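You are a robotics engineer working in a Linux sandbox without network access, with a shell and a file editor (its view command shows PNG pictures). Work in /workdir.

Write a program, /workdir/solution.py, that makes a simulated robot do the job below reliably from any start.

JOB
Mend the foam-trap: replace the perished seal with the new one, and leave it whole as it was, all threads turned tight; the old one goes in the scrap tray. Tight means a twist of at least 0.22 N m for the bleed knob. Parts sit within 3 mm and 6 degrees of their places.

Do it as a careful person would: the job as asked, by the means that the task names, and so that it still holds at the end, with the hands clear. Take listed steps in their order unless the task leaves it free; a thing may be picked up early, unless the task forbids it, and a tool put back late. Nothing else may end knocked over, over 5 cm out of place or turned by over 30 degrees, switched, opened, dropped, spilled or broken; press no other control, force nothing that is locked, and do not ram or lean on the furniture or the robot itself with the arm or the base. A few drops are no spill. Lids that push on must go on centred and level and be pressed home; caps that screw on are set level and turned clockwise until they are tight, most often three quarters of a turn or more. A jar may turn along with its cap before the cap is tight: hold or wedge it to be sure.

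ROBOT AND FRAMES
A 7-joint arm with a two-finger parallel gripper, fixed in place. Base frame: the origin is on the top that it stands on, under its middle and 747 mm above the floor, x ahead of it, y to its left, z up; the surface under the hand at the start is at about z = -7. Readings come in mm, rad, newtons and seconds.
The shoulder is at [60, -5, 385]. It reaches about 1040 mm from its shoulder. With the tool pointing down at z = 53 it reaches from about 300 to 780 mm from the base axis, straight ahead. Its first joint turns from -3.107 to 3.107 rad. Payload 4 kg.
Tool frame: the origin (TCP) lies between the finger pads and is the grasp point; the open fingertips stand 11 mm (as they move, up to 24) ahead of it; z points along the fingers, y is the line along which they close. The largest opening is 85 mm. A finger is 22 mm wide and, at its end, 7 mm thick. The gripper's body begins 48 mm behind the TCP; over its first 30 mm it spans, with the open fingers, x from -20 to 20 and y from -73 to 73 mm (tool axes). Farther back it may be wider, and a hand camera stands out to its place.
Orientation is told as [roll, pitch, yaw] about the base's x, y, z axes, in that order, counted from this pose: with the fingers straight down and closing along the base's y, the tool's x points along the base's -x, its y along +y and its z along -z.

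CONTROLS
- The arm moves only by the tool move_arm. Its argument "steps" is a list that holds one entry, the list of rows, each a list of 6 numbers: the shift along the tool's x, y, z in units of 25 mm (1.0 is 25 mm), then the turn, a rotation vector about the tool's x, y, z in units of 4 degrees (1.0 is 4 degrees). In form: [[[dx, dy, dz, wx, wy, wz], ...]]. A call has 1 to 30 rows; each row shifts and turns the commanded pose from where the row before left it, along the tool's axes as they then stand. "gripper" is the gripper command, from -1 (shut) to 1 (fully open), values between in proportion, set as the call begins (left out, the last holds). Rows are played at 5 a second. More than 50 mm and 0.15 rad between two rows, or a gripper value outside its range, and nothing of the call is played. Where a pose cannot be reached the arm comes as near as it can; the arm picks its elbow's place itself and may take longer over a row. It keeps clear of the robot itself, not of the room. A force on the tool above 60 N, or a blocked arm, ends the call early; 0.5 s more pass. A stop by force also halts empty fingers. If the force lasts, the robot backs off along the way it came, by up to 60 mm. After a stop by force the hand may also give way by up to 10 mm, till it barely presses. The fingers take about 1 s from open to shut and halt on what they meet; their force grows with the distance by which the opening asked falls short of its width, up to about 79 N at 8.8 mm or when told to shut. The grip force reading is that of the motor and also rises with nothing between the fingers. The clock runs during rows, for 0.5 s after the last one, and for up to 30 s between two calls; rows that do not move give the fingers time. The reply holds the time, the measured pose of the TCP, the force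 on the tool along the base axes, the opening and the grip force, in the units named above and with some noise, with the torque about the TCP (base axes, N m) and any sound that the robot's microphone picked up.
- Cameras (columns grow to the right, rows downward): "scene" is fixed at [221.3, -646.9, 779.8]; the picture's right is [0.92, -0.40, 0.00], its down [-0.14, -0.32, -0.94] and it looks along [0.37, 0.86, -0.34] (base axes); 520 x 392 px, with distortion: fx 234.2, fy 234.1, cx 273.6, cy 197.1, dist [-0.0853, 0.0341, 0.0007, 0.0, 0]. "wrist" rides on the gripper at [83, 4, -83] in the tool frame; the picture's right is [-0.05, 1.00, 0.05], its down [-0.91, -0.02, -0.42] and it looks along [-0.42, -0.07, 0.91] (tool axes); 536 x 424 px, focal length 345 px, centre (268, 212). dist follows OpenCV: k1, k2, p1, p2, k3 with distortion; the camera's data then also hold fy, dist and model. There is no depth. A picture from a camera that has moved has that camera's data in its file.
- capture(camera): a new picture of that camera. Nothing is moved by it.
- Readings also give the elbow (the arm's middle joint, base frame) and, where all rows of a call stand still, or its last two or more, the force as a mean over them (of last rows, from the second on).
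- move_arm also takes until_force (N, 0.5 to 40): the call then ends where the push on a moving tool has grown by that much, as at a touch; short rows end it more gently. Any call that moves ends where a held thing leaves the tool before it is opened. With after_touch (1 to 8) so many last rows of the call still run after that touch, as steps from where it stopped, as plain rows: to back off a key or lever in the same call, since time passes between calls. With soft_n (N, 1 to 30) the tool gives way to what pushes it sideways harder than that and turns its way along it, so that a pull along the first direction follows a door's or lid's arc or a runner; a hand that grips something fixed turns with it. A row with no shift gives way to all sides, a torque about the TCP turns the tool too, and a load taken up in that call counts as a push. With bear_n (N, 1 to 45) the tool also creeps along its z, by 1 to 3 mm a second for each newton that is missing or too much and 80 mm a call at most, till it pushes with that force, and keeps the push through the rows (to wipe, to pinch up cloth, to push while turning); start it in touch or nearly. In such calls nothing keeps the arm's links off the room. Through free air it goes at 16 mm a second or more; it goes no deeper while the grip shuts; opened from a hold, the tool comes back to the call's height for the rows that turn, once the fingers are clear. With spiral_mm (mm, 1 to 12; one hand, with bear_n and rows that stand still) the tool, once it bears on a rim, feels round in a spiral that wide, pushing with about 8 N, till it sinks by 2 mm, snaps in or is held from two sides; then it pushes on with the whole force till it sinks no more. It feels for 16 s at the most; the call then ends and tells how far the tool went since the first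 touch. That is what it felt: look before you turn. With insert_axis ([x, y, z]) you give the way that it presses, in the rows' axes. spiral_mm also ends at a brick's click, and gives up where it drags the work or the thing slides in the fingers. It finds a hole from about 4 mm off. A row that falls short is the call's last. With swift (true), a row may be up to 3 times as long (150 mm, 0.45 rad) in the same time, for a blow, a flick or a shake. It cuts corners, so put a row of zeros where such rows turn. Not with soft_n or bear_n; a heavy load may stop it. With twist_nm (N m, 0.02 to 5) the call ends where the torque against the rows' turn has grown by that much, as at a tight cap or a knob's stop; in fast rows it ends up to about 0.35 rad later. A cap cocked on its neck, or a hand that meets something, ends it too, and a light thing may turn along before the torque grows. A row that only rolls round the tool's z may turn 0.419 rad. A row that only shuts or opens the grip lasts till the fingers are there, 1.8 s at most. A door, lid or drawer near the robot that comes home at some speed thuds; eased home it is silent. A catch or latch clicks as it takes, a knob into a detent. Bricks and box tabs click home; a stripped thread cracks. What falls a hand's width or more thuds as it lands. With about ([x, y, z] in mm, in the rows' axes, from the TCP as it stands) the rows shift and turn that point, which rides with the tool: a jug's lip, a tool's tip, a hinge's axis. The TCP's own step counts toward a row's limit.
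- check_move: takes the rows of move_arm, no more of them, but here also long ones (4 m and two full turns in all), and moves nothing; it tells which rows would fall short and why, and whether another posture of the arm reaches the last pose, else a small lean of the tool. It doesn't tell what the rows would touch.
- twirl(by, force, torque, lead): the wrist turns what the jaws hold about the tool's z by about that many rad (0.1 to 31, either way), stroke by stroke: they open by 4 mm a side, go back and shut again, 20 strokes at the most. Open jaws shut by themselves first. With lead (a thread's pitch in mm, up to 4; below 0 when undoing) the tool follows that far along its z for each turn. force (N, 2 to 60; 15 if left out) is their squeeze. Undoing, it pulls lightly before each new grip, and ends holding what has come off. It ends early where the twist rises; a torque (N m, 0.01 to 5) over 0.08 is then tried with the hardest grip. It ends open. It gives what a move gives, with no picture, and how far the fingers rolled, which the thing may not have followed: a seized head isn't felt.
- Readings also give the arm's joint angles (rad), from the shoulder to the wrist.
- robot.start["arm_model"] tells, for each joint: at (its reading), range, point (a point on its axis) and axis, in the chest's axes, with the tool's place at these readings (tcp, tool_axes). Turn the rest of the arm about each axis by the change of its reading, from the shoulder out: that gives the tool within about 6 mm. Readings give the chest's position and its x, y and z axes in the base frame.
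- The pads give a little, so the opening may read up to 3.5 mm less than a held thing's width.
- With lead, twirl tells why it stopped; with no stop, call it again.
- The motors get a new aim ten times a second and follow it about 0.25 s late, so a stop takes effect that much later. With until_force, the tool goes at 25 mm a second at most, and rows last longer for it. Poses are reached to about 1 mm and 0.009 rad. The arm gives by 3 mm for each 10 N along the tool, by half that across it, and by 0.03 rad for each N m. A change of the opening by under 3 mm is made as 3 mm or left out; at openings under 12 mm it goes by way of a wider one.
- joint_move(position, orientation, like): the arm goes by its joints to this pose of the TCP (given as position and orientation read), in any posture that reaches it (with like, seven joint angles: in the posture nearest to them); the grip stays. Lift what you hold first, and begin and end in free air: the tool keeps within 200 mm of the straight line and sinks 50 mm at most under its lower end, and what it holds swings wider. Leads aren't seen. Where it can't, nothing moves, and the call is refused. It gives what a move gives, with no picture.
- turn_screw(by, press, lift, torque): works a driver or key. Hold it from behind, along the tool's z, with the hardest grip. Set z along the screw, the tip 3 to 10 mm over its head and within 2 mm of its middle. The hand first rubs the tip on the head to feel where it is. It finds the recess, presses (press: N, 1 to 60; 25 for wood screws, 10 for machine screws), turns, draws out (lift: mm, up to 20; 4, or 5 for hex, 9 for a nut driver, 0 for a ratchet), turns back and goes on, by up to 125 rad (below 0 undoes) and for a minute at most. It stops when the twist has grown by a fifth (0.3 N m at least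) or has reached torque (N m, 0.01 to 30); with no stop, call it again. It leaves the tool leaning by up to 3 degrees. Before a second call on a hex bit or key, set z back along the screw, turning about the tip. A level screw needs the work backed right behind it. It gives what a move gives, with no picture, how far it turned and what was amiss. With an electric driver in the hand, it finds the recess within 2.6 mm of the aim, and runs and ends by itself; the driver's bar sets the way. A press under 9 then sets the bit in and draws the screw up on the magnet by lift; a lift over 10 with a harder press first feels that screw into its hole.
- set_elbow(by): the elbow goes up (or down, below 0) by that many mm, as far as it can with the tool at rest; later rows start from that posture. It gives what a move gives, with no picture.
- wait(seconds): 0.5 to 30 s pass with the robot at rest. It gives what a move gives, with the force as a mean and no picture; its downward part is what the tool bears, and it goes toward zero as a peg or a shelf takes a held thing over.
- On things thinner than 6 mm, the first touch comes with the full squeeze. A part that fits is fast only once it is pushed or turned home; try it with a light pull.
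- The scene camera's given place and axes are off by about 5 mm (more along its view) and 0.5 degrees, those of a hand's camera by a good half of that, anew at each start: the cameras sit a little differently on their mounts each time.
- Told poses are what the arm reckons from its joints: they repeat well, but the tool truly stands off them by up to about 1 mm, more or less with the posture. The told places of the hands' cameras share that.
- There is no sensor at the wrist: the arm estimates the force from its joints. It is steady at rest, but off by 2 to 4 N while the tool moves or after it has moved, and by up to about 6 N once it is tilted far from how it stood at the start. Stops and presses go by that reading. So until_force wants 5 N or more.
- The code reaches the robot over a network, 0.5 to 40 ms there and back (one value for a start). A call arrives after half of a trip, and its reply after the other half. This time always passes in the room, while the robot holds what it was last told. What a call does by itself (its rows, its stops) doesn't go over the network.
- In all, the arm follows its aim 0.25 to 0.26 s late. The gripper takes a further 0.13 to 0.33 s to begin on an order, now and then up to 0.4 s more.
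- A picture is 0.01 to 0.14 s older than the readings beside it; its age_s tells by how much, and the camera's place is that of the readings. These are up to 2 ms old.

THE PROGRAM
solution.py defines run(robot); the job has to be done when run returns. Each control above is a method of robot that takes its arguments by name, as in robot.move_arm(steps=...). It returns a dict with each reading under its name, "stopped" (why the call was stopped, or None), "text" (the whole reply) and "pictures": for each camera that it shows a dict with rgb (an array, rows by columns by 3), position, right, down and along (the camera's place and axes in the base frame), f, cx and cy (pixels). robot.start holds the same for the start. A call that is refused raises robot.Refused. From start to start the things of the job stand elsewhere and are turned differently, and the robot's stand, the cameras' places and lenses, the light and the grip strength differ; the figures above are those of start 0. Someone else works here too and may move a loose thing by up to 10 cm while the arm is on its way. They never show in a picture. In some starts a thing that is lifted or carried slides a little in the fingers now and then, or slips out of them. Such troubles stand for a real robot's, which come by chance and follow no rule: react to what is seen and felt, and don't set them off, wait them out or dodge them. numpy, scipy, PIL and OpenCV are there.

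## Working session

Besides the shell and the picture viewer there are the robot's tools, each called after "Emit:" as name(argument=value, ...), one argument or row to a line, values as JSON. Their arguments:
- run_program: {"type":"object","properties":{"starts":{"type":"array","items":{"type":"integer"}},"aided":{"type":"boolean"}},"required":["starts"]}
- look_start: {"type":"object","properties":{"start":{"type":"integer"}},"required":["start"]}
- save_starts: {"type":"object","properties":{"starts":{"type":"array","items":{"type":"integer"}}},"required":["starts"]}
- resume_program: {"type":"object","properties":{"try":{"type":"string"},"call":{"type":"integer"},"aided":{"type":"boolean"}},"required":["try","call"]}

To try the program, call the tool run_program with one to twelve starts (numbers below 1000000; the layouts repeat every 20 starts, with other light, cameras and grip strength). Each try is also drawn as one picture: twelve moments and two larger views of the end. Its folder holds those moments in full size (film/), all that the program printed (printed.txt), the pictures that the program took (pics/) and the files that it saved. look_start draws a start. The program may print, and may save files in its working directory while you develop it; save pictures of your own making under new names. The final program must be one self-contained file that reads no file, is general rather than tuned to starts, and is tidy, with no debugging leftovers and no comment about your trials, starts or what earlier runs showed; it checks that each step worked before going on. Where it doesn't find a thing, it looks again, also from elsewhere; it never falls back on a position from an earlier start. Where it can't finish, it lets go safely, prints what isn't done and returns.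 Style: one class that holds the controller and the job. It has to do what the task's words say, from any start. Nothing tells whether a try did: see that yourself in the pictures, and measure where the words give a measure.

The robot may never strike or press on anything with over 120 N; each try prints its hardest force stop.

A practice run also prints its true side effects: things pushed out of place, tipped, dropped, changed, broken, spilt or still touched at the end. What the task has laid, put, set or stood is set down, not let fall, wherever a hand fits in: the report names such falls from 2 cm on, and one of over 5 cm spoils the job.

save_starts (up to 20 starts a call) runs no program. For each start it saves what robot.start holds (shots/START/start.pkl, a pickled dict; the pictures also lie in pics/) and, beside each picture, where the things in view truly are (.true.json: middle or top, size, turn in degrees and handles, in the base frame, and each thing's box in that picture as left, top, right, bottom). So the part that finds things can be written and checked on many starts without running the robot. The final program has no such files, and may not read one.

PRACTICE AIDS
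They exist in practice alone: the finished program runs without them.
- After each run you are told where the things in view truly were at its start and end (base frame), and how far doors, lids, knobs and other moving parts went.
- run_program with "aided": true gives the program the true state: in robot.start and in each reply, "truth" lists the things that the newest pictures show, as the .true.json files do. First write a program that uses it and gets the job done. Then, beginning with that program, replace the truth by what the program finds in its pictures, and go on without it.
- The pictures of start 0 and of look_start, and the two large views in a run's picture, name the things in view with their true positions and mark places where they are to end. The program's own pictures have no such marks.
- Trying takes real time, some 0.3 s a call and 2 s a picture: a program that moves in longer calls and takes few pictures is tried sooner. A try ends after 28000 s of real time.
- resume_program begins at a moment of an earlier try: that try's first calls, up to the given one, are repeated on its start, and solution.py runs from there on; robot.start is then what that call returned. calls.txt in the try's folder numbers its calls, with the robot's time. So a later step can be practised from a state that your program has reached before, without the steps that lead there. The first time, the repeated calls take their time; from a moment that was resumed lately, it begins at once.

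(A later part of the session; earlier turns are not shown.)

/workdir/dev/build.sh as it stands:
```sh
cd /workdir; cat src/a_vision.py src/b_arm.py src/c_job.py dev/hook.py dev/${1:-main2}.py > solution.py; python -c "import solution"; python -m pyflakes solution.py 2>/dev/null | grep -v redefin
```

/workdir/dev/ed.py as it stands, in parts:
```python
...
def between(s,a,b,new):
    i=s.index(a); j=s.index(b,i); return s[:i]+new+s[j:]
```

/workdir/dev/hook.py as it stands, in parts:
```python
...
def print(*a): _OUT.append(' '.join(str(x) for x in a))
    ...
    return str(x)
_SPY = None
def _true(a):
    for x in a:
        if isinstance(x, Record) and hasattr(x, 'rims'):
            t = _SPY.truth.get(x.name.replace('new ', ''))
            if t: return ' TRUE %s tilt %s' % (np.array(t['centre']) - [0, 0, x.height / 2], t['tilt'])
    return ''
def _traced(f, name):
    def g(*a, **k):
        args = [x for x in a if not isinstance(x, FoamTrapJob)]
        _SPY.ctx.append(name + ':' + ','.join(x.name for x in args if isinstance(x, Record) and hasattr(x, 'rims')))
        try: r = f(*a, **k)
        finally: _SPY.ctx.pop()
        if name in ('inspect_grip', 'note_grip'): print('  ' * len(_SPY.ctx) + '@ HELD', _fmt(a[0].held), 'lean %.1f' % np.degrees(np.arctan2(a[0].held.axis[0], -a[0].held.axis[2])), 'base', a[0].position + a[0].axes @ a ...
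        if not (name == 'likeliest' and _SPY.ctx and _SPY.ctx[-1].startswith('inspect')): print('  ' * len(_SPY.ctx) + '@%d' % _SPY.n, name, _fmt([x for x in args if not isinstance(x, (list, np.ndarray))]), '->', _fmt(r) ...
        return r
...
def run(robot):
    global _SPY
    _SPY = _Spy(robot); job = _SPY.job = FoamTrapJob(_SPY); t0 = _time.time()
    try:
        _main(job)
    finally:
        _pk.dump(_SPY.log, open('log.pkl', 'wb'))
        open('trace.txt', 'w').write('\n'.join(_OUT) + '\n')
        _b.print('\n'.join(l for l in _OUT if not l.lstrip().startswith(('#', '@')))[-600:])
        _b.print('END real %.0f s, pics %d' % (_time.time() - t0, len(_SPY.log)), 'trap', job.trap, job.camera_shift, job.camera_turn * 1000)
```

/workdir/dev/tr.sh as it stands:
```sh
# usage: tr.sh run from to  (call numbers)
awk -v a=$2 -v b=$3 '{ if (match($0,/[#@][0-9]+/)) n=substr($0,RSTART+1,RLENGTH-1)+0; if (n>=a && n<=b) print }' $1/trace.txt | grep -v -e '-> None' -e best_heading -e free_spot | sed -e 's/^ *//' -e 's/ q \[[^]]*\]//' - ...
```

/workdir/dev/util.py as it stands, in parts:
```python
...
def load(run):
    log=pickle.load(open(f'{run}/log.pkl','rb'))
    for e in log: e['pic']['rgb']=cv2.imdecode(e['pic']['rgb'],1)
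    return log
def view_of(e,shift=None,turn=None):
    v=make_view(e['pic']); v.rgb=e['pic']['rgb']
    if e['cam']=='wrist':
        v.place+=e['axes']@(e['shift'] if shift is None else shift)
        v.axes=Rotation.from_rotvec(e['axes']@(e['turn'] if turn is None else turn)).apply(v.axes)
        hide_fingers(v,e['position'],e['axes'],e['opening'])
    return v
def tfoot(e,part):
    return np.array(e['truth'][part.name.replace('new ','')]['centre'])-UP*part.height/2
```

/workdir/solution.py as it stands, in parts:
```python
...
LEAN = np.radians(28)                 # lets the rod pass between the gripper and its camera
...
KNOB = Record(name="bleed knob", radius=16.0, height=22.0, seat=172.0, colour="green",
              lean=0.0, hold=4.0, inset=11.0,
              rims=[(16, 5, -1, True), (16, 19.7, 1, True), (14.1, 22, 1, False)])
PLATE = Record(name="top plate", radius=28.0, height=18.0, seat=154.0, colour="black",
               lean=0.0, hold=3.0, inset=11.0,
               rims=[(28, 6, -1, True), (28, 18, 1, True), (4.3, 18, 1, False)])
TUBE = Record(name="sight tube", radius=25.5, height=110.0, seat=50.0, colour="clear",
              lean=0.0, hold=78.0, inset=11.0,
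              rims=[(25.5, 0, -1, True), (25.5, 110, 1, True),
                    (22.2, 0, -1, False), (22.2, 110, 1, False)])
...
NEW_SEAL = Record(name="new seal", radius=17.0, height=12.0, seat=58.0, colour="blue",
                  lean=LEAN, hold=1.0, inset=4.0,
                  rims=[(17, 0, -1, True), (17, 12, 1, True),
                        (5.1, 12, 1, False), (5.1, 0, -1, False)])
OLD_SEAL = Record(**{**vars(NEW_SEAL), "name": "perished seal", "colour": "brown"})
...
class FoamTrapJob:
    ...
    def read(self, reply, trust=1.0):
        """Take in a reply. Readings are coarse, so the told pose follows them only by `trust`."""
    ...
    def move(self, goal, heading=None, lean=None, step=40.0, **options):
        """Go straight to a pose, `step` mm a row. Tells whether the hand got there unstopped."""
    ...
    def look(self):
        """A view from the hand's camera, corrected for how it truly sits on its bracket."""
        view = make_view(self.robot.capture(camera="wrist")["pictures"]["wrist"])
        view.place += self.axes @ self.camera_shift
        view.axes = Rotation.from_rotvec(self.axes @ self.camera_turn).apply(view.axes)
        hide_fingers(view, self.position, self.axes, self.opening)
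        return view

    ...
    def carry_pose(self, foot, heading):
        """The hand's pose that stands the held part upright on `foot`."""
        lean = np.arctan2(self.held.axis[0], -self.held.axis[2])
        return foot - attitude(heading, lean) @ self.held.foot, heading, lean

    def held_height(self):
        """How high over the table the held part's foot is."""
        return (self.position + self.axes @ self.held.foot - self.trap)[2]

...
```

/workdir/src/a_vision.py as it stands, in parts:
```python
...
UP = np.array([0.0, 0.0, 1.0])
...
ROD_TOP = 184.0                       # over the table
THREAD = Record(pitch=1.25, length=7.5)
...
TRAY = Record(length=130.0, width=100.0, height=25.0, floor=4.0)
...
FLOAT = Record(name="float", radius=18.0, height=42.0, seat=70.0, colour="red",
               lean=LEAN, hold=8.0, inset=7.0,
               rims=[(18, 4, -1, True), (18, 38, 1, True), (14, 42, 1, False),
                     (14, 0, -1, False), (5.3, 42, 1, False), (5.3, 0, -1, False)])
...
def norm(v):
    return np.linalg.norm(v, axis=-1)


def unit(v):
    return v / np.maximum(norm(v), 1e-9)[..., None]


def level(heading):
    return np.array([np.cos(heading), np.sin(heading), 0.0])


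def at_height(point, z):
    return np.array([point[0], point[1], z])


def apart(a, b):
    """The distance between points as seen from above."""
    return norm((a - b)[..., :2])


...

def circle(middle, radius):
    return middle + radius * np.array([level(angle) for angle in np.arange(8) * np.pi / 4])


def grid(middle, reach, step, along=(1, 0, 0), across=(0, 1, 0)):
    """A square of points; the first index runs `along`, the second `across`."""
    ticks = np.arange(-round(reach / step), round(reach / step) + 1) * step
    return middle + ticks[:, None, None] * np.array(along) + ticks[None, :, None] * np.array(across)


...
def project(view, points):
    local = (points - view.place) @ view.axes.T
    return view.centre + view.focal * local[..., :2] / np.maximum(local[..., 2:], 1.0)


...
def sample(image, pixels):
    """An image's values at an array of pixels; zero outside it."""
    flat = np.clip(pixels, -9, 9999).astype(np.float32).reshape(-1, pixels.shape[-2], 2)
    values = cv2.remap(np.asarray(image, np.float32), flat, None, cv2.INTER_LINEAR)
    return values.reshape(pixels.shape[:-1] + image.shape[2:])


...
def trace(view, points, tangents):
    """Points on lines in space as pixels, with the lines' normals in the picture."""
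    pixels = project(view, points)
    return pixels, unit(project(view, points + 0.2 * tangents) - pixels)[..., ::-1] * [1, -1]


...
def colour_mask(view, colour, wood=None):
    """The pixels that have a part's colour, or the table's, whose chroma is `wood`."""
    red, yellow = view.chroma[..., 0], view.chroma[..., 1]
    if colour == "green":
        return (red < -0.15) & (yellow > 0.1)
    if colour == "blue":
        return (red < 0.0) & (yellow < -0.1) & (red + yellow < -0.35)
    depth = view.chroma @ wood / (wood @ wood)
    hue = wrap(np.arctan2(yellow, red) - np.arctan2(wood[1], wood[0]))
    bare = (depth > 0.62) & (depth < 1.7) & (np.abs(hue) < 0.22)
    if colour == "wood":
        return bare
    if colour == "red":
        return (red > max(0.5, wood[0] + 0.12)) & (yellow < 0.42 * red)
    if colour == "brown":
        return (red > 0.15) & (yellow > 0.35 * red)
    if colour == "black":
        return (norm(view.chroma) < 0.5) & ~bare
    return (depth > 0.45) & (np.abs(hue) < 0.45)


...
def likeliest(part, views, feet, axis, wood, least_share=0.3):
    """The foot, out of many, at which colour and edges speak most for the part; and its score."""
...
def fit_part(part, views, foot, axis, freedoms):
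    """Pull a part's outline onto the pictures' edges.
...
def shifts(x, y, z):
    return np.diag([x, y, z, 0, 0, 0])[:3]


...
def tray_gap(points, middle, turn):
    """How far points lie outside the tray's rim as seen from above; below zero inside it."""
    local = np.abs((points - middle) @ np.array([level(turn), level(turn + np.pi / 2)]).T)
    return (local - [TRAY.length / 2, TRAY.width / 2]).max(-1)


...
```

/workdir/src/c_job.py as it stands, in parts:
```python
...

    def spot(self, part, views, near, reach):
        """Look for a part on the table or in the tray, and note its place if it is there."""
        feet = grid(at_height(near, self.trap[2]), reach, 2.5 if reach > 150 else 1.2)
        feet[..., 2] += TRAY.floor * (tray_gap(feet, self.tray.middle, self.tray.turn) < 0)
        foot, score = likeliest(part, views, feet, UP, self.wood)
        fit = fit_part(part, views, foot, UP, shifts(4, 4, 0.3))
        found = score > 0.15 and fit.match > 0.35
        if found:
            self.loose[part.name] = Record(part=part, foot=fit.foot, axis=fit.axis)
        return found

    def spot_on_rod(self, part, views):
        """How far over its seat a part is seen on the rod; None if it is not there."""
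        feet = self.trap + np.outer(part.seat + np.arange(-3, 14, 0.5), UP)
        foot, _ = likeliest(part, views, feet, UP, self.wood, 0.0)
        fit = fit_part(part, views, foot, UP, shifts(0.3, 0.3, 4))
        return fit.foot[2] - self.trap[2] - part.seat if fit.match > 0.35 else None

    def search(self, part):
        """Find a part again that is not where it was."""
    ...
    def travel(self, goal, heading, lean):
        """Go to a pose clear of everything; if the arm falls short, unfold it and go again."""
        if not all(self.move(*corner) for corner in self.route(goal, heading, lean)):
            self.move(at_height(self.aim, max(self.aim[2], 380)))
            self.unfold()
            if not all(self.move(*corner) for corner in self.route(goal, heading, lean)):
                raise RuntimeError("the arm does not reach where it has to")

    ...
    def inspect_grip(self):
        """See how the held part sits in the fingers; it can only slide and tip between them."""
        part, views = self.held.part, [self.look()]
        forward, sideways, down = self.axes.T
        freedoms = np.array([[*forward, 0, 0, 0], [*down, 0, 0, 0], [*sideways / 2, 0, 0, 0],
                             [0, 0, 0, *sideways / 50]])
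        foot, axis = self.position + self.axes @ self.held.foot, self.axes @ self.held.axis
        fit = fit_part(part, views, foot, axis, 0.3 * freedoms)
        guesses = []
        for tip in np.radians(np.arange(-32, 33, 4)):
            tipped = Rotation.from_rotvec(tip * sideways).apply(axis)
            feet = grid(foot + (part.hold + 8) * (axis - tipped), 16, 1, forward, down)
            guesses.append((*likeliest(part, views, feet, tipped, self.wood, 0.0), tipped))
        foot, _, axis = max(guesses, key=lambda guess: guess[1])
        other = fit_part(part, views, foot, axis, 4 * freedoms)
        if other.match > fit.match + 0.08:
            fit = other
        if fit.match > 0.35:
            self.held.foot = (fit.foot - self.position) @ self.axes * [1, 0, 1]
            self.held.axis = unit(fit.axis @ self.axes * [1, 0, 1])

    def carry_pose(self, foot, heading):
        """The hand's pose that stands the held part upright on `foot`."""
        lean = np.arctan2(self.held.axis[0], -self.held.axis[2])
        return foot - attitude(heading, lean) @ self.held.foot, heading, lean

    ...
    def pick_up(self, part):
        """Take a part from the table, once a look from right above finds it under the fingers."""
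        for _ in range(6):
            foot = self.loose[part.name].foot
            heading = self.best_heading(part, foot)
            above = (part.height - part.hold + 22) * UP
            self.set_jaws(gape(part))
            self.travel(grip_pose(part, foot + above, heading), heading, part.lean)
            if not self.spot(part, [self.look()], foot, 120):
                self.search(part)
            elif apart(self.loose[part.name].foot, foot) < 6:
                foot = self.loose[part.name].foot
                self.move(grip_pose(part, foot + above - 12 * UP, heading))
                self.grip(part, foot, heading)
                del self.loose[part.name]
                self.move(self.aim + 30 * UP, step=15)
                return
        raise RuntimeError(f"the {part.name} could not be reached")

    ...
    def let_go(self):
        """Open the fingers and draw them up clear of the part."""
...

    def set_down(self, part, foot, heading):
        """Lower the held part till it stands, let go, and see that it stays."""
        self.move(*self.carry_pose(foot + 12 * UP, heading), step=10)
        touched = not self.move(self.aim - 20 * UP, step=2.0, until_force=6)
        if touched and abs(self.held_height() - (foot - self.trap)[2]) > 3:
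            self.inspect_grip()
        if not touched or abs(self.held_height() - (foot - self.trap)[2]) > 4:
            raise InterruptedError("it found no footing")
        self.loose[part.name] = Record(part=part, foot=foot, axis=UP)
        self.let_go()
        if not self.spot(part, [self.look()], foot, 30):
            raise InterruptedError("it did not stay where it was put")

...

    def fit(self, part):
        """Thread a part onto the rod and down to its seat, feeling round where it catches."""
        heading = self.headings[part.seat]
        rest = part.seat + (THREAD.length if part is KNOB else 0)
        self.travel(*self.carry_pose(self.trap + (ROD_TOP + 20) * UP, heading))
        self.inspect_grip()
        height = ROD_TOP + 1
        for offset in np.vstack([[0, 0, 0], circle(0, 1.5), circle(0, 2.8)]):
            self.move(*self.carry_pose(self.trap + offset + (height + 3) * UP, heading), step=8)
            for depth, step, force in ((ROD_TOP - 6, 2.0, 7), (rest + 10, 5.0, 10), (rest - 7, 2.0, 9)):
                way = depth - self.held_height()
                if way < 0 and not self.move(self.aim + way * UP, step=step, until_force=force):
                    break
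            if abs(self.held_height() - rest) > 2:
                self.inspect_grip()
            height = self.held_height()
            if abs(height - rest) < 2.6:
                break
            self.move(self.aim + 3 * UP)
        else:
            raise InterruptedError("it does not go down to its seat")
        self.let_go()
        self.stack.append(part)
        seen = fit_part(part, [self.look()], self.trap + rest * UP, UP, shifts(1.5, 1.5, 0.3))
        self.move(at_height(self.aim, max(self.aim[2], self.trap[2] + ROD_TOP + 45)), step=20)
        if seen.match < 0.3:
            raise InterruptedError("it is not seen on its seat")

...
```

Emit:
run_program(
  starts=[21,22,25],
  aided=true,
)

```text
start 21: the program ran to its end; ended at 817 s after 330 calls; force stops 0; side effects: none; picture: runs/013_start21/film.png
truly, at the start (base frame, mm): seal middle [390.0, 554.0, 2.0], turned -82.0 degrees; float middle [297.0, 369.0, 87.0], turned 39.0 degrees; sight tube middle [297.0, 369.0, 101.0], turned 39.0 degrees; top plate middle [297.0, 369.0, 159.0], turned 39.0 degrees; bleed knob middle [297.0, 369.0, 180.0], turned 90.0 degrees; scrap tray top [535.0, 475.0, 0.0], turned 9.0 degrees
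truly, at the end (base frame, mm): float middle [298.0, 369.0, 87.0], turned 38.0 degrees; sight tube middle [297.0, 369.0, 101.0], turned 39.0 degrees; top plate middle [297.0, 369.0, 159.0], turned 27.0 degrees; bleed knob middle [297.0, 369.0, 179.0], turned -37.0 degrees; perished seal middle [535.0, 475.0, 6.0], turned -19.0 degrees; scrap tray top [535.0, 475.0, 0.0], turned 9.0 degrees; leaflet middle [2.0, 399.0, 129.0], turned 40.0 degrees
The new seal: it does not go down to its seat; trying again.
END real 842 s, pics 67 trap [297.32 367.84  -4.08] [-2.14 -1.25 -4.57] [ 0.75 -2.51  1.3 ]

start 22: the program ran to its end; ended at 398 s after 120 calls; force stops 0; side effects: none; picture: runs/013_start22/film.png
truly, at the start (base frame, mm): seal middle [495.0, 177.0, -4.0], turned 170.0 degrees; float middle [398.0, 291.0, 81.0], turned 11.0 degrees; sight tube middle [398.0, 291.0, 95.0], turned 11.0 degrees; top plate middle [398.0, 291.0, 153.0], turned 11.0 degrees; bleed knob middle [398.0, 291.0, 173.0], turned 11.0 degrees; scrap tray top [637.0, 436.0, -6.0], turned 24.0 degrees
truly, at the end (base frame, mm): seal middle [495.0, 177.0, -4.0], turned 170.0 degrees; float middle [609.0, 150.0, 11.0], turned -3.0 degrees; sight tube middle [449.0, 461.0, 45.0], turned 20.0 degrees; top plate middle [589.0, 261.0, -1.0], turned -4.0 degrees; bleed knob middle [329.0, 452.0, 1.0], turned -78.0 degrees; perished seal middle [398.0, 291.0, 54.0], turned 11.0 degrees; scrap tray top [637.0, 436.0, -6.0], turned 24.0 degrees
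The float: it did not stay where it was put; trying again.
FAILED the float is lost
END real 392 s, pics 32 trap [398.96 290.89  -9.74] [-1.37  1.58 -2.44] [-0.27 -1.89 -1.86]

start 25: the program ran to its end; ended at 718 s after 264 calls; force stops 0; side effects: none; picture: runs/013_start25/film.png
truly, at the start (base frame, mm): seal middle [501.0, 141.0, -4.0], turned -147.0 degrees; float middle [331.0, 197.0, 81.0], turned -7.0 degrees; sight tube middle [331.0, 197.0, 95.0], turned -7.0 degrees; top plate middle [331.0, 197.0, 153.0], turned -7.0 degrees; bleed knob middle [331.0, 197.0, 175.0], turned 66.0 degrees; perished seal middle [331.0, 197.0, 54.0], turned -7.0 degrees; scrap tray top [622.0, 243.0, -6.0], turned 18.0 degrees; leaflet middle [168.0, 443.0, 123.0], turned -7.0 degrees
truly, at the end (base frame, mm): seal middle [331.0, 197.0, 54.0], turned 55.0 degrees; float middle [332.0, 196.0, 81.0], turned -7.0 degrees; sight tube middle [332.0, 197.0, 95.0], turned -6.0 degrees; top plate middle [331.0, 198.0, 153.0], turned -6.0 degrees; bleed knob middle [331.0, 197.0, 173.0], turned 169.0 degrees; perished seal middle [623.0, 244.0, 0.0], turned -54.0 degrees; scrap tray top [623.0, 243.0, -6.0], turned 18.0 degrees; leaflet middle [168.0, 443.0, 123.0], turned -7.0 degrees

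END real 765 s, pics 55 trap [330.63 196.96  -9.89] [-2.79 -0.49 -1.66] [ 0.14 -2.57 -0.55]
```

```bash
cd /workdir; sh dev/tr.sh runs/013_start22 100 110 | grep @; echo; N=$(grep -m1 'pick_up (new' runs/013_start21/trace.txt | grep -o '@[0-9]*' | tr -d '@'); sh dev/tr.sh runs/013_start21 $((N+1)) $((N+22)); echo; grep twirl runs/013_start2[15]/trace.txt | sed -e 's/ q \[[^]]*\]//' -e 's/.*trace.txt: *//' | cut -c1-220; grep -v '^$' runs/013_start25/calls.txt | tail -3 | cut -c1-200; ls runs/013_start25
```

```text
@102 likeliest (float) -> ([578.96 120.89 -9.74],0.00) TRUE [609. 150. -10.] tilt 0
@102 fit_part (float) -> {foot=[579.24 121.2 -9.74] match=0.02} TRUE [609. 150. -10.] tilt 0
@102 spot (float,30) -> False TRUE [609. 150. -10.] tilt 0
@110 likeliest (float) -> ([733.96 608.39 -9.74],0.08) TRUE [609. 150. -10.] tilt 0
@110 fit_part (float) -> {foot=[733.07 607.96 -9.74] match=0.30} TRUE [609. 150. -10.] tilt 0
@110 spot (float,480) -> False TRUE [609. 150. -10.] tilt 0
@110 likeliest (float,0.00) -> ([398.96 290.89 57.26],0.06) TRUE [609. 150. -10.] tilt 0
@110 fit_part (float) -> {foot=[398.93 290.82 56.21] match=0.24} TRUE [609. 150. -10.] tilt 0

#131 411.8 [320.8,402.4,220.8] F [0.7,0.8,-0.8] w 33.1 25.5 
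#132 412.7 [301.8,364.7,226.7] F [0.4,1.0,0.3] w 33.1 25.2 
@133 fit_part (new seal) -> {foot=[297.3 367.48 199.9 ] axis=[ 0. -0. 1.] match=0.60} TRUE [297. 368. 200.] tilt 0
@133 fit_part (new seal) -> {foot=[297.4 367.53 199.03] axis=[ 0.02 -0.01 1. ] match=0.56} TRUE [297. 368. 200.] tilt 0
@ HELD {part=new seal foot=[-8. 0. 26.12] axis=[ 0.47 -0. -0.88]} lean 28.1 base [297.27 367.43 199.9 ] TRUE [297. 368. 200.] tilt 0
#134 413.9 [301.6,365.5,210.3] F [0.2,0.8,0.1] w 33.1 25.1 
#135 415.4 [302.0,365.4,200.2] F [0.4,1.2,0.3] w 33.1 25.3 
#136 416.8 [301.9,365.5,193.9] F [0.1,1.4,0.5] w 33.1 25.4 STOP row 4
@137 fit_part (new seal) -> {foot=[297.28 368.36 167.03] axis=[ 0. -0. 1.] match=0.47} TRUE [298. 369. 167.] tilt 0
@137 fit_part (new seal) -> {foot=[297.44 368.61 166.4 ] axis=[ 0.02 -0.01 1. ] match=0.57} TRUE [298. 369. 167.] tilt 0
@ HELD {part=new seal foot=[-8.15 0. 26.81] axis=[ 0.45 -0. -0.89]} lean 26.8 base [297.25 368.29 166.4 ] TRUE [298. 369. 167.] tilt 0
#138 417.8 [301.9,365.5,197.1] F [0.1,1.9,0.1] w 33.1 25.6 
#139 418.5 [301.9,365.7,197.1] F [-2.5,2.4,0.4] w 33.1 25.2 
#140 419.7 [301.9,365.8,194.0] F [-2.1,0.9,1.0] w 33.1 25.1 STOP row 3
@141 fit_part (new seal) -> {foot=[297.81 368.23 166.47] axis=[ 0.01 -0. 1. ] match=0.57} TRUE [298. 369. 167.] tilt 1
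@141 fit_part (new seal) -> {foot=[301.21 366.09 164.99] axis=[-0.3 0.18 0.94] match=0.49} TRUE [298. 369. 167.] tilt 1
@ HELD {part=new seal foot=[-8.31 0. 26.68] axis=[ 0.45 -0. -0.89]} lean 26.8 base [297.79 368.2 166.47] TRUE [298. 369. 167.] tilt 1
#142 420.7 [302.0,365.8,196.2] F [-2.1,1.4,-2.4] w 33.1 25.0 
#143 421.4 [301.8,365.8,196.3] F [-2.4,-0.6,-1.9] w 33.1 25.1 
#144 422.5 [301.8,365.7,194.1] F [-1.6,0.5,1.5] w 33.1 25.2 STOP row 3
@145 fit_part (new seal) -> {foot=[297.64 368.11 166.53] match=0.63} TRUE [298. 369. 167.] tilt 1
@145 fit_part (new seal) -> {foot=[300.82 366.02 165.36] axis=[-0.3 0.18 0.94] match=0.49} TRUE [298. 369. 167.] tilt 1
@ HELD {part=new seal foot=[-8.15 0. 26.78] axis=[ 0.45 0. -0.89]} lean 26.8 base [297.64 368.1 166.53] TRUE [298. 369. 167.] tilt 1
#146 423.5 [301.4,365.8,195.7] F [-2.0,1.4,-1.7] w 33.1 24.9 
#147 424.2 [301.4,366.0,196.0] F [-2.4,-2.1,-3.1] w 33.1 25.1 
#148 425.4 [301.7,366.0,193.9] F [-1.2,-0.9,0.8] w 33.1 25.2 STOP row 3
@149 fit_part (new seal) -> {foot=[297.78 368.4 166.38] axis=[-0. 0. 1.] match=0.62} TRUE [298. 369. 167.] tilt 1
@149 fit_part (new seal) -> {foot=[301.13 366.33 165.03] axis=[-0.3 0.18 0.94] match=0.46} TRUE [298. 369. 167.] tilt 1
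@ HELD {part=new seal foot=[-8.26 0. 26.65] axis=[ 0.45 -0. -0.89]} lean 26.7 base [297.77 368.38 166.38] TRUE [298. 369. 167.] tilt 1
#150 426.4 [301.6,366.0,195.6] F [-2.4,-1.2,-2.4] w 33.1 25.5 
#151 427.1 [301.2,366.5,196.6] F [-0.8,-2.3,-2.0] w 33.1 25.1 
#152 428.2 [301.1,366.4,194.4] F [-1.4,-2.9,1.3] w 33.1 24.8 STOP row 3

#39 twirl 139.4 [297.4, 368.3, 200.4] F [0.3, 0.1, -0.7] Mz 0.08 w 47.6 0.0  EX {'fingers rolled': -13.09, 'strokes': 5}
#43 twirl 212.7 [297.2, 367.7, 203.5] F [-1.1, 0.5, -1.0] Mz 0.06 w 47.6 0.1  EX {'fingers rolled': -13.09, 'strokes': 5}
#47 twirl 248.1 [298.1, 367.2, 210.0] F [-0.6, 0.9, -0.5] Mz -0.12 w 32.0 43.2 STOP it has come off its thread and is still held EX {'fingers rolled': -6.807, 'strokes': 3}
#319 twirl 698.6 [297.5, 368.6, 201.8] F [0.2, 0.8, 0.2] Mz -0.05 w 47.6 0.1  EX {'fingers rolled': 16.232, 'strokes': 6}
#323 twirl 774.6 [297.9, 368.6, 200.0] F [-1.1, -0.1, 0.6] Mz 0.02 w 47.6 0.0  EX {'fingers rolled': 16.232, 'strokes': 6}
#327 twirl 814.3 [297.5, 368.1, 196.7] F [-0.5, -1.0, -0.6] Mz -0.06 w 47.2 0.0 STOP the twist at the wrist rose to the torque asked for EX {'fingers rolled': 5.341, 'strokes': 4}
#39 twirl 135.3 [330.5, 197.0, 195.7] F [-2.0, -0.2, 1.0] Mz -0.08 w 47.6 0.1  EX {'fingers rolled': -13.439, 'strokes': 5}
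#43 twirl 208.4 [330.5, 197.0, 195.5] F [-0.4, 0.5, 0.4] Mz 0.11 w 47.2 0.2  EX {'fingers rolled': -13.439, 'strokes': 5}
#47 twirl 227.1 [330.6, 196.8, 201.9] F [0.4, 0.3, -0.3] Mz -0.12 w 31.6 63.0 STOP it has come off its thread and is still held EX {'fingers rolled': -4.014, 'strokes': 2}
#253 twirl 600.7 [330.1, 197.2, 194.4] F [-0.9, -1.5, 0.1] Mz 0.01 w 47.2 0.1  EX {'fingers rolled': 16.581, 'strokes': 6}
#257 twirl 676.9 [330.8, 197.0, 190.6] F [-0.2, -0.1, 1.1] Mz -0.02 w 47.2 0.1  EX {'fingers rolled': 16.581, 'strokes': 6}
#261 twirl 715.0 [330.5, 197.2, 189.8] F [-2.9, 0.1, -0.2] Mz -0.01 w 47.2 0.0 STOP the twist at the wrist rose to the torque asked for EX {'fingers rolled': 4.241, 'strokes': 4}
262 715.1 s capture
263 716.0 s move_arm
264 717.5 s move_arm
calls.txt
film
film.png
log.pkl
pics
printed.txt
solution.py
trace.txt
```

```bash
cd /workdir; sh dev/tr.sh runs/013_start21 153 240 | grep -e STOP -e HELD -e '^The' | sed -e 's/@ HELD.*lean/lean/' | awk '{printf "%s%s", $0, (/STOP/?" | ":"\n")}'; N=$(grep 'pick_up (new' runs/013_start21/trace.txt | tail -1| grep -o '@[0-9]*' | tr -d '@'); sh dev/tr.sh runs/013_start21 $((N+4)) $((N+10)) | grep '#'; sed -n 138,143p runs/013_start21/calls.txt | cut -c1-200; python - <<'E'
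import sys; sys.path.insert(0,'dev')
from util import *
for e in load('runs/013_start22'):
    if e['n'] in (102,106,108):
        v=view_of(e); print(e['wood'],np.median(sample(v.chroma,project(v,circle(tfoot(e,FLOAT)+42*UP,11))),0))
E
```

```text
lean 26.7 base [297.22 368.75 166.89] TRUE [297. 370. 168.] tilt 1
#156 431.2 [300.5,366.2,193.9] F [0.2,-0.6,0.9] w 33.1 25.2 STOP row 3 | lean 26.7 base [296.58 368.7 166.39] TRUE [297. 370. 167.] tilt 1
#160 434.9 [300.5,365.1,172.5] F [0.6,0.3,-1.3] w 33.5 26.5 STOP row 7 | lean 26.7 base [296.37 367.7 144.98] TRUE [296. 369. 146.] tilt 1
#164 439.3 [300.6,365.0,131.8] F [0.1,4.2,-2.7] w 33.5 26.0 STOP row 11 | lean 26.7 base [296.51 367.63 104.33] TRUE [297. 369. 105.] tilt 1
#168 442.2 [301.0,365.0,132.4] F [-0.9,4.1,-1.3] w 33.5 25.7 STOP row 3 | lean 26.6 base [296.74 367.67 105. ] TRUE [297. 368. 106.] tilt 1
#172 445.1 [301.6,365.2,131.2] F [0.3,0.0,-1.0] w 33.5 26.2 STOP row 3 | lean 26.6 base [297.09 367.79 103.91] TRUE [297. 369. 105.] tilt 0
#176 448.3 [301.5,366.1,125.2] F [-2.2,-3.1,0.3] w 33.5 26.0 STOP row 4 | lean 26.5 base [297.12 368.59 97.93] TRUE [297. 369. 99.] tilt 0
#180 451.2 [301.0,366.3,125.5] F [-0.9,-0.1,-0.5] w 33.5 26.3 STOP row 3 | lean 26.5 base [296.94 368.75 98.23] TRUE [297. 370. 99.] tilt 1
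#184 454.0 [300.4,366.2,124.0] F [-0.1,-1.4,-2.9] w 33.5 26.7 STOP row 3 | lean 26.6 base [296.4 368.55 96.78] TRUE [297. 369. 97.] tilt 1
#188 457.2 [300.2,366.0,119.8] F [2.7,-1.8,-1.9] w 33.5 25.8 STOP row 4 | lean 26.6 base [296.48 368.41 92.63] TRUE [297. 369. 93.] tilt 1
#192 460.3 [300.1,365.4,117.0] F [0.2,0.2,0.0] w 33.5 25.9 STOP row 4 | lean 26.6 base [296.24 368. 89.94] TRUE [296. 369. 90.] tilt 1
#196 463.8 [301.0,364.9,101.0] F [-0.6,3.1,-2.1] w 33.5 26.2 STOP row 6 | lean 29.7 base [296.64 367.78 76.96] TRUE [297. 369. 75.] tilt 1
#200 466.6 [301.9,364.8,102.8] F [-0.6,0.3,-0.4] w 33.5 26.0 STOP row 3 | lean 29.7 base [296.46 368.17 79.07] TRUE [297. 369. 76.] tilt 3
The new seal: it does not go down to its seat; trying again.
lean 28.7 base [337.74 537.36 26.78] TRUE [337. 539. 29.] tilt 3
#211 478.7 [339.8,532.9,22.7] F [-0.2,-1.2,1.4] w 33.5 26.0 STOP row 10 | lean 27.9 base [337.95 537.32 -3.97] TRUE [337. 538. -4.] tilt 0
lean 27.9 base [297.7 367.96 199.5 ] TRUE [298. 369. 199.] tilt 0
#232 503.9 [302.1,365.3,81.1] F [-1.0,-0.6,1.3] w 33.1 26.2 STOP row 9 | #226 492.9 [308.0,393.2,222.6] F [-0.1,1.3,-1.1] w 33.1 25.2 
#227 493.8 [302.3,365.2,226.3] F [0.5,0.2,-0.4] w 33.1 25.8 
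#229 495.1 [302.5,365.3,210.3] F [-0.8,1.0,0.1] w 33.1 25.3 
#230 496.6 [302.6,365.3,200.6] F [-0.1,0.3,0.5] w 33.1 25.4 
#231 501.5 [302.0,365.3,91.5] F [-0.4,0.1,0.5] w 33.1 24.9 
#232 503.9 [302.1,365.3,81.1] F [-1.0,-0.6,1.3] w 33.1 26.2 STOP row 9
138 418.5 s move_arm
139 419.7 s move_arm
140 419.7 s capture
141 420.7 s move_arm
142 421.4 s move_arm
143 422.5 s move_arm
[0.23 0.55] [0.88 0.82]
[0.23 0.55] [0.7  0.45]
[0.23 0.55] [0.76 0.54]
```

```bash
cd /workdir; python - <<'E'
import sys; sys.path.insert(0,'dev'); from ed import *
h=open('dev/hook.py').read()
h=sub(h,"        if name in ('inspect_grip'","        if name in ('survey', 'transfer', 'pick_up', 'take_off', 'unscrew'): _SNAP[_SPY.n] = _pk.dumps({k: (v.astype(np.uint8 if v.max() < 256 else np.uint16) if k == 'room' else v) for k, v in vars(a[0]).items() if k != 'robot'})\n        if name in ('inspect_grip'")
h=sub(h,"_SPY = None\n",'''_SPY = None
_SNAP = {}
def _restore(job, blob):
    import zlib, base64
    d = _pk.loads(zlib.decompress(base64.b64decode(blob))); P = {p.name: p for p in (KNOB, PLATE, TUBE, FLOAT, NEW_SEAL, OLD_SEAL)}
    d['room'] = d['room'].astype(float); d['stack'] = [P[p.name] for p in d['stack']]
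    for t in list(d['loose'].values()) + ([d['held']] if d['held'] else []): t.part = P[t.part.name]
    vars(job).update(d)
''')
h=sub(h,"        _pk.dump(_SPY.log,","        _pk.dump(_SNAP, open('snap.pkl', 'wb'))\n        _pk.dump(_SPY.log,")
open('dev/hook.py','w').write(h)
E
cat > dev/snap.py <<'E'
import sys,pickle,zlib,base64
d=pickle.load(open(sys.argv[1]+'/snap.pkl','rb'))
if len(sys.argv)<3: print(list(d))
else: open('solution.py','a').write('_BLOB=%r\n'%base64.b64encode(zlib.compress(d[int(sys.argv[2])],9)))
E
cat > dev/exp1.py <<'E'
def _main(job):
    job.trap=np.array([297.32,367.84,-4.08]); job.camera_shift=np.array([-2.14,-1.25,-4.57]); job.camera_turn=np.array([0.75,-2.51,1.3])/1000
    job.held=Record(part=NEW_SEAL,foot=np.array([-8,0,26.12]),axis=np.array([np.sin(LEAN),0,-np.cos(LEAN)])); h=job.heading
    def at(dx,dy,z,**k): return job.move(*job.carry_pose(job.trap+[dx,dy,z],h),**k)
    def rel(d,n=1,**k):
        r=job.robot.move_arm(steps=[[list(np.array(d)@job.aim_axes/25/n)+[0,0,0]]*n],**k); job.aim=job.aim+d; job.read(r,1.0 if r['stopped'] else 0.0); return r
    def foot(): return (job.position+job.axes@job.held.foot-job.trap).round(1)
    for z in (190,176):
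        at(0,0,188,step=3); at(0,0,z,step=2,until_force=8)
        for ax in (0,1):
            o=[]; c=0
            for s in [1]*3+[-1]*6+[1]*3:
                rel(np.eye(3)[ax]*s*0.8); c+=s*0.8; o.append('%.1f:%.1f/%.0f'%(c,foot()[ax],job.force[ax]))
            print('z',z,'ax',ax,*o)
    for dx,dy in ((0,0),(1,0),(0,1),(-1,0),(0,-1),(1.5,0)):
        at(dx,dy,200,step=8); at(dx,dy,188,step=3); f0=foot()
        o=[]
        for F in (8,16,28):
            ok=job.move(job.aim-(job.held_height()-150)*UP,step=2,until_force=F); o.append('%d:%s %s'%(F,foot(),job.force))
            if ok or job.held_height()>180: break
        job.look(); print(dx,dy,f0,*o,_SPY.truth['seal']['centre'],_SPY.truth['seal']['tilt'])
        job.move(job.aim+(195-job.held_height())*UP,step=8)
E
sh dev/build.sh exp1
```

```text
(no output)
```

Emit:
resume_program(
  try="013_start21",
  call=133,
  aided=true,
)

```text
start 21: the program ran to its end; ended at 494 s after 82 calls; force stops 0; side effects: fob seal is still touched; picture: runs/014_start21/film.png
truly, at the start (base frame, mm): seal middle [390.0, 554.0, 2.0], turned -82.0 degrees; float middle [297.0, 369.0, 87.0], turned 39.0 degrees; sight tube middle [297.0, 369.0, 101.0], turned 39.0 degrees; top plate middle [297.0, 369.0, 159.0], turned 39.0 degrees; bleed knob middle [297.0, 369.0, 180.0], turned 90.0 degrees; scrap tray top [535.0, 475.0, 0.0], turned 9.0 degrees
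truly, at the end (base frame, mm): seal middle [298.0, 369.0, 198.0], turned -61.0 degrees; float middle [429.0, 109.0, 17.0], turned -116.0 degrees; sight tube middle [507.0, 209.0, 51.0], turned 7.0 degrees; top plate middle [467.0, 318.0, 5.0], turned -60.0 degrees; bleed knob middle [387.0, 220.0, 7.0], turned -7.0 degrees; perished seal middle [535.0, 475.0, 6.0], turned -19.0 degrees; scrap tray top [535.0, 475.0, 0.0], turned 9.0 degrees; leaflet middle [2.0, 399.0, 129.0], turned 40.0 degrees; scrap tray middle [535.0, 475.0, 8.0], turned 9.0 degrees
-0.0/0 -0.8:-0.5/2 -1.6:-0.6/4 -2.4:-0.5/6 -1.6:-0.6/4 -0.8:-0.5/1 0.0:-0.5/1
0 0 [ -0.5   0.3 187.6] 8:[ -0.2  -0.1 151.6] [0.4 1.6 0.7] [297.0, 369.0, 155.0] 0
1 0 [  1.6   0.  188.8] 8:[  0.5   0.  181.5] [-0.8  0.3  0.8] [298.0, 369.0, 185.0] 0
0 1 [  0.3   0.6 188. ] 8:[ -0.2   1.1 180.9] [-0.2  0.3  0.6] [297.0, 370.0, 184.0] 0
-1 0 [ -0.3   0.  187.2] 8:[ -1.   -0.  151.3] [-0.2 -0.6  0.3] [297.0, 369.0, 155.0] 0
0 -1 [ -0.6  -1.  187.7] 8:[ -0.8  -0.1 149.2] [ 0.3 -0.2 -0.3] [297.0, 369.0, 153.0] 0
1.5 0 [  0.8  -0.1 187.4] 8:[  1.1   0.6 181.6] [ 0.4 -0.5 -0.9] [299.0, 369.0, 185.0] 0
END real 96 s, pics 6 trap [297.32 367.84  -4.08] [-2.14 -1.25 -4.57] [ 0.75 -2.51  1.3 ]
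```

```bash
cd /workdir; grep -v '^ *[#@]' $(ls -d runs/* | tail -1)/trace.txt
```

```text
z 190 ax 0 0.8:0.3/0 1.6:1.2/-0 2.4:2.5/-0 1.6:1.3/0 0.8:1.4/0 0.0:0.2/-0 -0.8:-0.6/0 -1.6:-1.8/0 -2.4:-2.7/0 -1.6:-1.6/1 -0.8:-0.6/0 0.0:0.5/-0
z 190 ax 1 0.8:0.2/1 1.6:1.4/1 2.4:2.7/0 1.6:1.4/1 0.8:0.9/0 0.0:-0.1/0 -0.8:-1.1/-0 -1.6:-2.1/-0 -2.4:-2.0/-0 -1.6:-2.0/0 -0.8:-0.9/-0 0.0:0.3/-1
z 176 ax 0 0.8:0.2/-2 1.6:0.2/-3 2.4:0.2/-4 1.6:0.3/-3 0.8:0.3/-3 0.0:0.3/-1 -0.8:-0.6/0 -1.6:-1.1/1 -2.4:-1.1/3 -1.6:-1.1/2 -0.8:-1.1/1 0.0:-0.2/0
z 176 ax 1 0.8:1.1/0 1.6:1.1/-2 2.4:1.2/-2 1.6:1.2/-2 0.8:1.2/-0 0.0:-0.0/0 -0.8:-0.5/2 -1.6:-0.6/4 -2.4:-0.5/6 -1.6:-0.6/4 -0.8:-0.5/1 0.0:-0.5/1
0 0 [ -0.5   0.3 187.6] 8:[ -0.2  -0.1 151.6] [0.4 1.6 0.7] [297.0, 369.0, 155.0] 0
1 0 [  1.6   0.  188.8] 8:[  0.5   0.  181.5] [-0.8  0.3  0.8] [298.0, 369.0, 185.0] 0
0 1 [  0.3   0.6 188. ] 8:[ -0.2   1.1 180.9] [-0.2  0.3  0.6] [297.0, 370.0, 184.0] 0
-1 0 [ -0.3   0.  187.2] 8:[ -1.   -0.  151.3] [-0.2 -0.6  0.3] [297.0, 369.0, 155.0] 0
0 -1 [ -0.6  -1.  187.7] 8:[ -0.8  -0.1 149.2] [ 0.3 -0.2 -0.3] [297.0, 369.0, 153.0] 0
1.5 0 [  0.8  -0.1 187.4] 8:[  1.1   0.6 181.6] [ 0.4 -0.5 -0.9] [299.0, 369.0, 185.0] 0
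```

```bash
cd /workdir; python - <<'E'
import sys; sys.path.insert(0,'dev'); from ed import *
v=open('src/a_vision.py').read()
v=sub(v,"return (red > max(0.5, wood[0] + 0.12)) & (yellow < 0.42 * red)","return red > max(0.45, wood[0] + 0.17)")
v=sub(v,"return (red > 0.15) & (yellow > 0.35 * red)","return (red > 0.15) & (red < 0.75) & (yellow > 0.0)")
v=sub(v,'''def circle(middle, radius):
    return middle + radius * np.array([level(angle) for angle in np.arange(8) * np.pi / 4])''','''def circle(middle, radius, count=8):
    return middle + radius * np.array([level(angle) for angle in np.arange(count) * 2 * np.pi / count])''')
open('src/a_vision.py','w').write(v)
s=open('src/c_job.py').read()
s=between(s,"    def spot(self","    def spot_on_rod",'''    def spot(self, part, views, near, reach):
        """Look for a part on the table or in the tray, and note its place if it is there.

        Where the place is all but known the outline is enough; a wider search wants the colour too.
        """
        feet = grid(at_height(near, self.trap[2]), reach, 2.5 if reach > 150 else 1.2).reshape(-1, 3)
        feet[:, 2] += TRAY.floor * (tray_gap(feet, self.tray.middle, self.tray.turn) < 0)
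        for thing in self.loose.values():
            feet = feet[(apart(feet, thing.foot) > 25) | (thing.part is part)]
        foot, score = likeliest(part, views, feet, UP, self.wood, 0.3 * (reach > 20))
        fit = fit_part(part, views, foot, UP, shifts(4, 4, 0.3))
        found = score > 0.12 and fit.match > 0.35
        if found:
            self.loose[part.name] = Record(part=part, foot=fit.foot, axis=fit.axis)
        return found

''')
s=sub(s,'''            if not self.spot(part, [self.look()], foot, 120):
''','''            views = [self.look()]
            if not (self.spot(part, views, foot, 120) or self.spot(part, views, foot, 6)):
''')
s=sub(s,"self.spot(part, [self.look()], foot, 30)","self.spot(part, [self.look()], foot, 12)")
s=sub(s,'''        """See how the held part sits in the fingers; it can only slide and tip between them."""''','''        """See how the held part sits, and tell whether it has slid or tipped between the pads."""''')
s=between(s,"        if fit.match > 0.35:\n            self.held.foot","    def carry_pose",'''        before = self.held
        if fit.match > 0.35:
            self.held = Record(part=part, foot=(fit.foot - self.position) @ self.axes * [1, 0, 1],
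                               axis=unit(fit.axis @ self.axes * [1, 0, 1]))
        return norm(self.held.foot - before.foot) > 1.5 or norm(self.held.axis - before.axis) > 0.06

''')
s=between(s,"    def fit(self","        self.let_go()\n        self.stack.append",'''    def slide_down(self, rest):
        """Lower the held part over the rod's tip and along it; tell whether it stops at `rest`."""
        for depth, step, force in ((ROD_TOP - 6, 2.0, 9), (rest + 10, 5.0, 18), (rest - 8, 2.0, 14)):
            way = max(depth, rest - 8) - self.held_height()
            if way < -1 and not self.move(self.aim + way * UP, step=step, until_force=force):
                return abs(self.held_height() - rest) < 2.6
        return False

    def fit(self, part):
        """Thread a part onto the rod and down to its seat, feeling round wherever it catches."""
        heading = self.headings[part.seat]
        rest = part.seat + (THREAD.length if part is KNOB else 0)
        self.travel(*self.carry_pose(self.trap + (ROD_TOP + 15) * UP, heading))
        self.inspect_grip()
        self.move(*self.carry_pose(self.trap + (ROD_TOP + 4) * UP, heading), step=6)
        caught, nudges = np.inf, []
        while not self.slide_down(rest):
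            if self.held_height() < caught - 4:
                caught = self.held_height()
                nudges = list(np.diff([np.zeros(3), *circle(0, 1.2, 6), *circle(0, 2.3, 10)], axis=0))
                if self.inspect_grip():
                    self.move(self.aim + 4 * UP)
                    self.move(*self.carry_pose(self.trap + self.held_height() * UP, heading))
                    continue
            if not nudges:
                raise InterruptedError("it does not go down to its seat")
            self.move(self.aim + 4 * UP)
            self.move(self.aim + nudges.pop(0))
''')
s=sub(s,"way = max(depth, rest - 8) - self.held_height()","way = depth - self.held_height()")
open('src/c_job.py','w').write(s)
E
sh dev/build.sh; cat > dev/sum.py <<'E'
import sys,glob,re,numpy as np
np.set_printoptions(precision=1,suppress=True)
def arr(s): return np.array([float(x) for x in s.split()])
for run in sorted(sum([glob.glob('runs/%s*'%a) for a in sys.argv[1:]],[])):
    L=open(run+'/trace.txt').read().split('\n'); out=[]; n=0; low={}; pec=0
    for i,l in enumerate(L):
        m=re.search(r'[#@](\d+)',l)
        if m: n=int(m[1])
        if l.startswith(('The','FAILED','Not')): out.append('\n  !!%d %s'%(n,l[:70]))
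        if 'out of reach' in l: out.append('SHORT%d'%n)
        if 'heard' in l: out.append('HEARD%d:%s'%(n,l.split('heard')[1][3:20]))
        if 'STOP' in l and not re.search('changed by as much|come off|rose to the torque',l): out.append('STOP%d:%s'%(n,l.split('STOP')[1][:70]))
        if 'slide_down' in l:
            pec+=1
        m=re.search(r'@\d+ fit \((.*?)\)',l)
        if m: out.append('%s:%d'%(m[1].split()[-1],pec)); pec=0
        if re.search(r'@\d+ search',l): out.append('SEARCH%d'%n)
        m=re.search(r'fit_part \((.*?)\).*match=([\d.]+)',l)
        if m and not ('fit_part' in L[i-1] and n>30) and float(m[2])<0.45: out.append('[%d %s %s]'%(n,m[1].split()[-1],m[2]))
        m=re.search(r'HELD \{part=(.*?) foot.*lean ([-\d.]+) base \[(.*?)\] +TRUE \[(.*?)\] tilt (\d+)',l)
        if m and 'fit_part' in L[i-1]:
            d=arr(m[3])-arr(m[4])
            if np.abs(d).max()>2.2 or int(m[5])>1 or 'True' in L[i+1]: out.append('<%d %s err%s lean%s tilt%s>'%(n,m[1].split()[-1],d,m[2],m[5]))
    print(run[5:],*out)
E
```

```text
(no output)
```

Emit:
run_program(
  starts=[22,24,26,28],
  aided=true,
)

```text
start 22: the program ran to its end; ended at 740 s after 332 calls; force stops 0; side effects: none; picture: runs/015_start22/film.png
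truly, at the start (base frame, mm): seal middle [495.0, 177.0, -4.0], turned 170.0 degrees; float middle [398.0, 291.0, 81.0], turned 11.0 degrees; sight tube middle [398.0, 291.0, 95.0], turned 11.0 degrees; top plate middle [398.0, 291.0, 153.0], turned 11.0 degrees; bleed knob middle [398.0, 291.0, 173.0], turned 11.0 degrees; scrap tray top [637.0, 436.0, -6.0], turned 24.0 degrees
truly, at the end (base frame, mm): float middle [399.0, 291.0, 81.0], turned -172.0 degrees; sight tube middle [399.0, 291.0, 95.0], turned 11.0 degrees; top plate middle [399.0, 291.0, 153.0], turned 11.0 degrees; bleed knob middle [559.0, 403.0, 6.0], turned -36.0 degrees; perished seal middle [642.0, 435.0, 0.0], turned 139.0 degrees; scrap tray top [640.0, 431.0, -6.0], turned 18.0 degrees
The bleed knob: it is not seen on its seat; trying again.
The bleed knob: the fingers missed it; trying again.
FAILED the bleed knob is lost
END real 673 s, pics 71 trap [399.09 290.91  -9.71] [-3.12  1.3  -1.68] [-2.55  5.17  2.84]

start 24: the program ran to its end; ended at 751 s after 233 calls; force stops 0; side effects: none; picture: runs/015_start24/film.png
truly, at the start (base frame, mm): seal middle [92.0, -435.0, 5.0], turned -178.0 degrees; float middle [135.0, -311.0, 90.0], turned -84.0 degrees; sight tube middle [135.0, -311.0, 104.0], turned -84.0 degrees; top plate middle [135.0, -311.0, 162.0], turned -84.0 degrees; bleed knob middle [135.0, -311.0, 182.0], turned -84.0 degrees; scrap tray top [214.0, -545.0, 3.0], turned -121.0 degrees; leaflet middle [372.0, -40.0, 132.0], turned -82.0 degrees; scrap tray middle [214.0, -545.0, 12.0], turned -121.0 degrees
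truly, at the end (base frame, mm): float middle [134.0, -312.0, 90.0], turned -79.0 degrees; sight tube middle [135.0, -311.0, 104.0], turned -84.0 degrees; top plate middle [135.0, -311.0, 162.0], turned -106.0 degrees; bleed knob middle [135.0, -311.0, 182.0], turned -176.0 degrees; perished seal middle [215.0, -544.0, 9.0], turned -139.0 degrees; scrap tray top [214.0, -545.0, 3.0], turned -121.0 degrees; scrap tray middle [214.0, -545.0, 12.0], turned -121.0 degrees

END real 734 s, pics 46 trap [ 135.02 -310.67   -1.01] [-2.63 -0.54  1.98] [ 1.17 -7.02 -0.55]

start 26: the program ran to its end; ended at 1060 s after 579 calls; force stops 0; side effects: none; picture: runs/015_start26/film.png
truly, at the start (base frame, mm): seal middle [265.0, -503.0, 6.0], turned -172.0 degrees; float middle [194.0, -307.0, 91.0], turned -89.0 degrees; sight tube middle [194.0, -307.0, 105.0], turned -89.0 degrees; top plate middle [194.0, -307.0, 163.0], turned -89.0 degrees; bleed knob middle [194.0, -307.0, 184.0], turned 38.0 degrees; perished seal middle [194.0, -307.0, 64.0], turned -89.0 degrees; scrap tray top [151.0, -543.0, 4.0], turned 81.0 degrees
truly, at the end (base frame, mm): seal middle [195.0, -307.0, 64.0], turned 25.0 degrees; float middle [193.0, -308.0, 91.0], turned -86.0 degrees; sight tube middle [194.0, -308.0, 105.0], turned -98.0 degrees; top plate middle [194.0, -308.0, 163.0], turned -91.0 degrees; bleed knob middle [194.0, -307.0, 183.0], turned 115.0 degrees; perished seal middle [153.0, -546.0, 10.0], turned -148.0 degrees; scrap tray top [151.0, -545.0, 4.0], turned 81.0 degrees; scrap tray middle [151.0, -545.0, 12.0], turned 81.0 degrees
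The perished seal: it found no footing; trying again.
The new seal: it does not go down to its seat; trying again.
The new seal: it does not go down to its seat; trying again.
The new seal: it does not go down to its seat; trying again.
END real 1138 s, pics 75 trap [ 194.04 -307.83   -0.25] [ 0.2  -0.68  1.26] [-7.84  9.56  2.12]

start 28: the program ran to its end; ended at 755 s after 232 calls; force stops 0; side effects: none; picture: runs/015_start28/film.png
truly, at the start (base frame, mm): seal middle [-10.0, -534.0, 4.0], turned 32.0 degrees; float middle [132.0, -331.0, 89.0], turned -94.0 degrees; sight tube middle [132.0, -331.0, 103.0], turned -94.0 degrees; top plate middle [132.0, -331.0, 161.0], turned -94.0 degrees; bleed knob middle [132.0, -331.0, 181.0], turned -94.0 degrees; scrap tray top [156.0, -657.0, 2.0], turned -123.0 degrees
truly, at the end (base frame, mm): seal middle [133.0, -331.0, 62.0], turned 28.0 degrees; float middle [133.0, -331.0, 89.0], turned -95.0 degrees; sight tube middle [133.0, -331.0, 103.0], turned -95.0 degrees; top plate middle [133.0, -332.0, 161.0], turned -94.0 degrees; bleed knob middle [132.0, -331.0, 181.0], turned 156.0 degrees; perished seal middle [158.0, -657.0, 8.0], turned 50.0 degrees; scrap tray top [156.0, -658.0, 2.0], turned -123.0 degrees

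END real 743 s, pics 46 trap [ 132.86 -331.27   -2.15] [-1.69  3.88 -2.47] [-1.22  1.85 -0.09]
```

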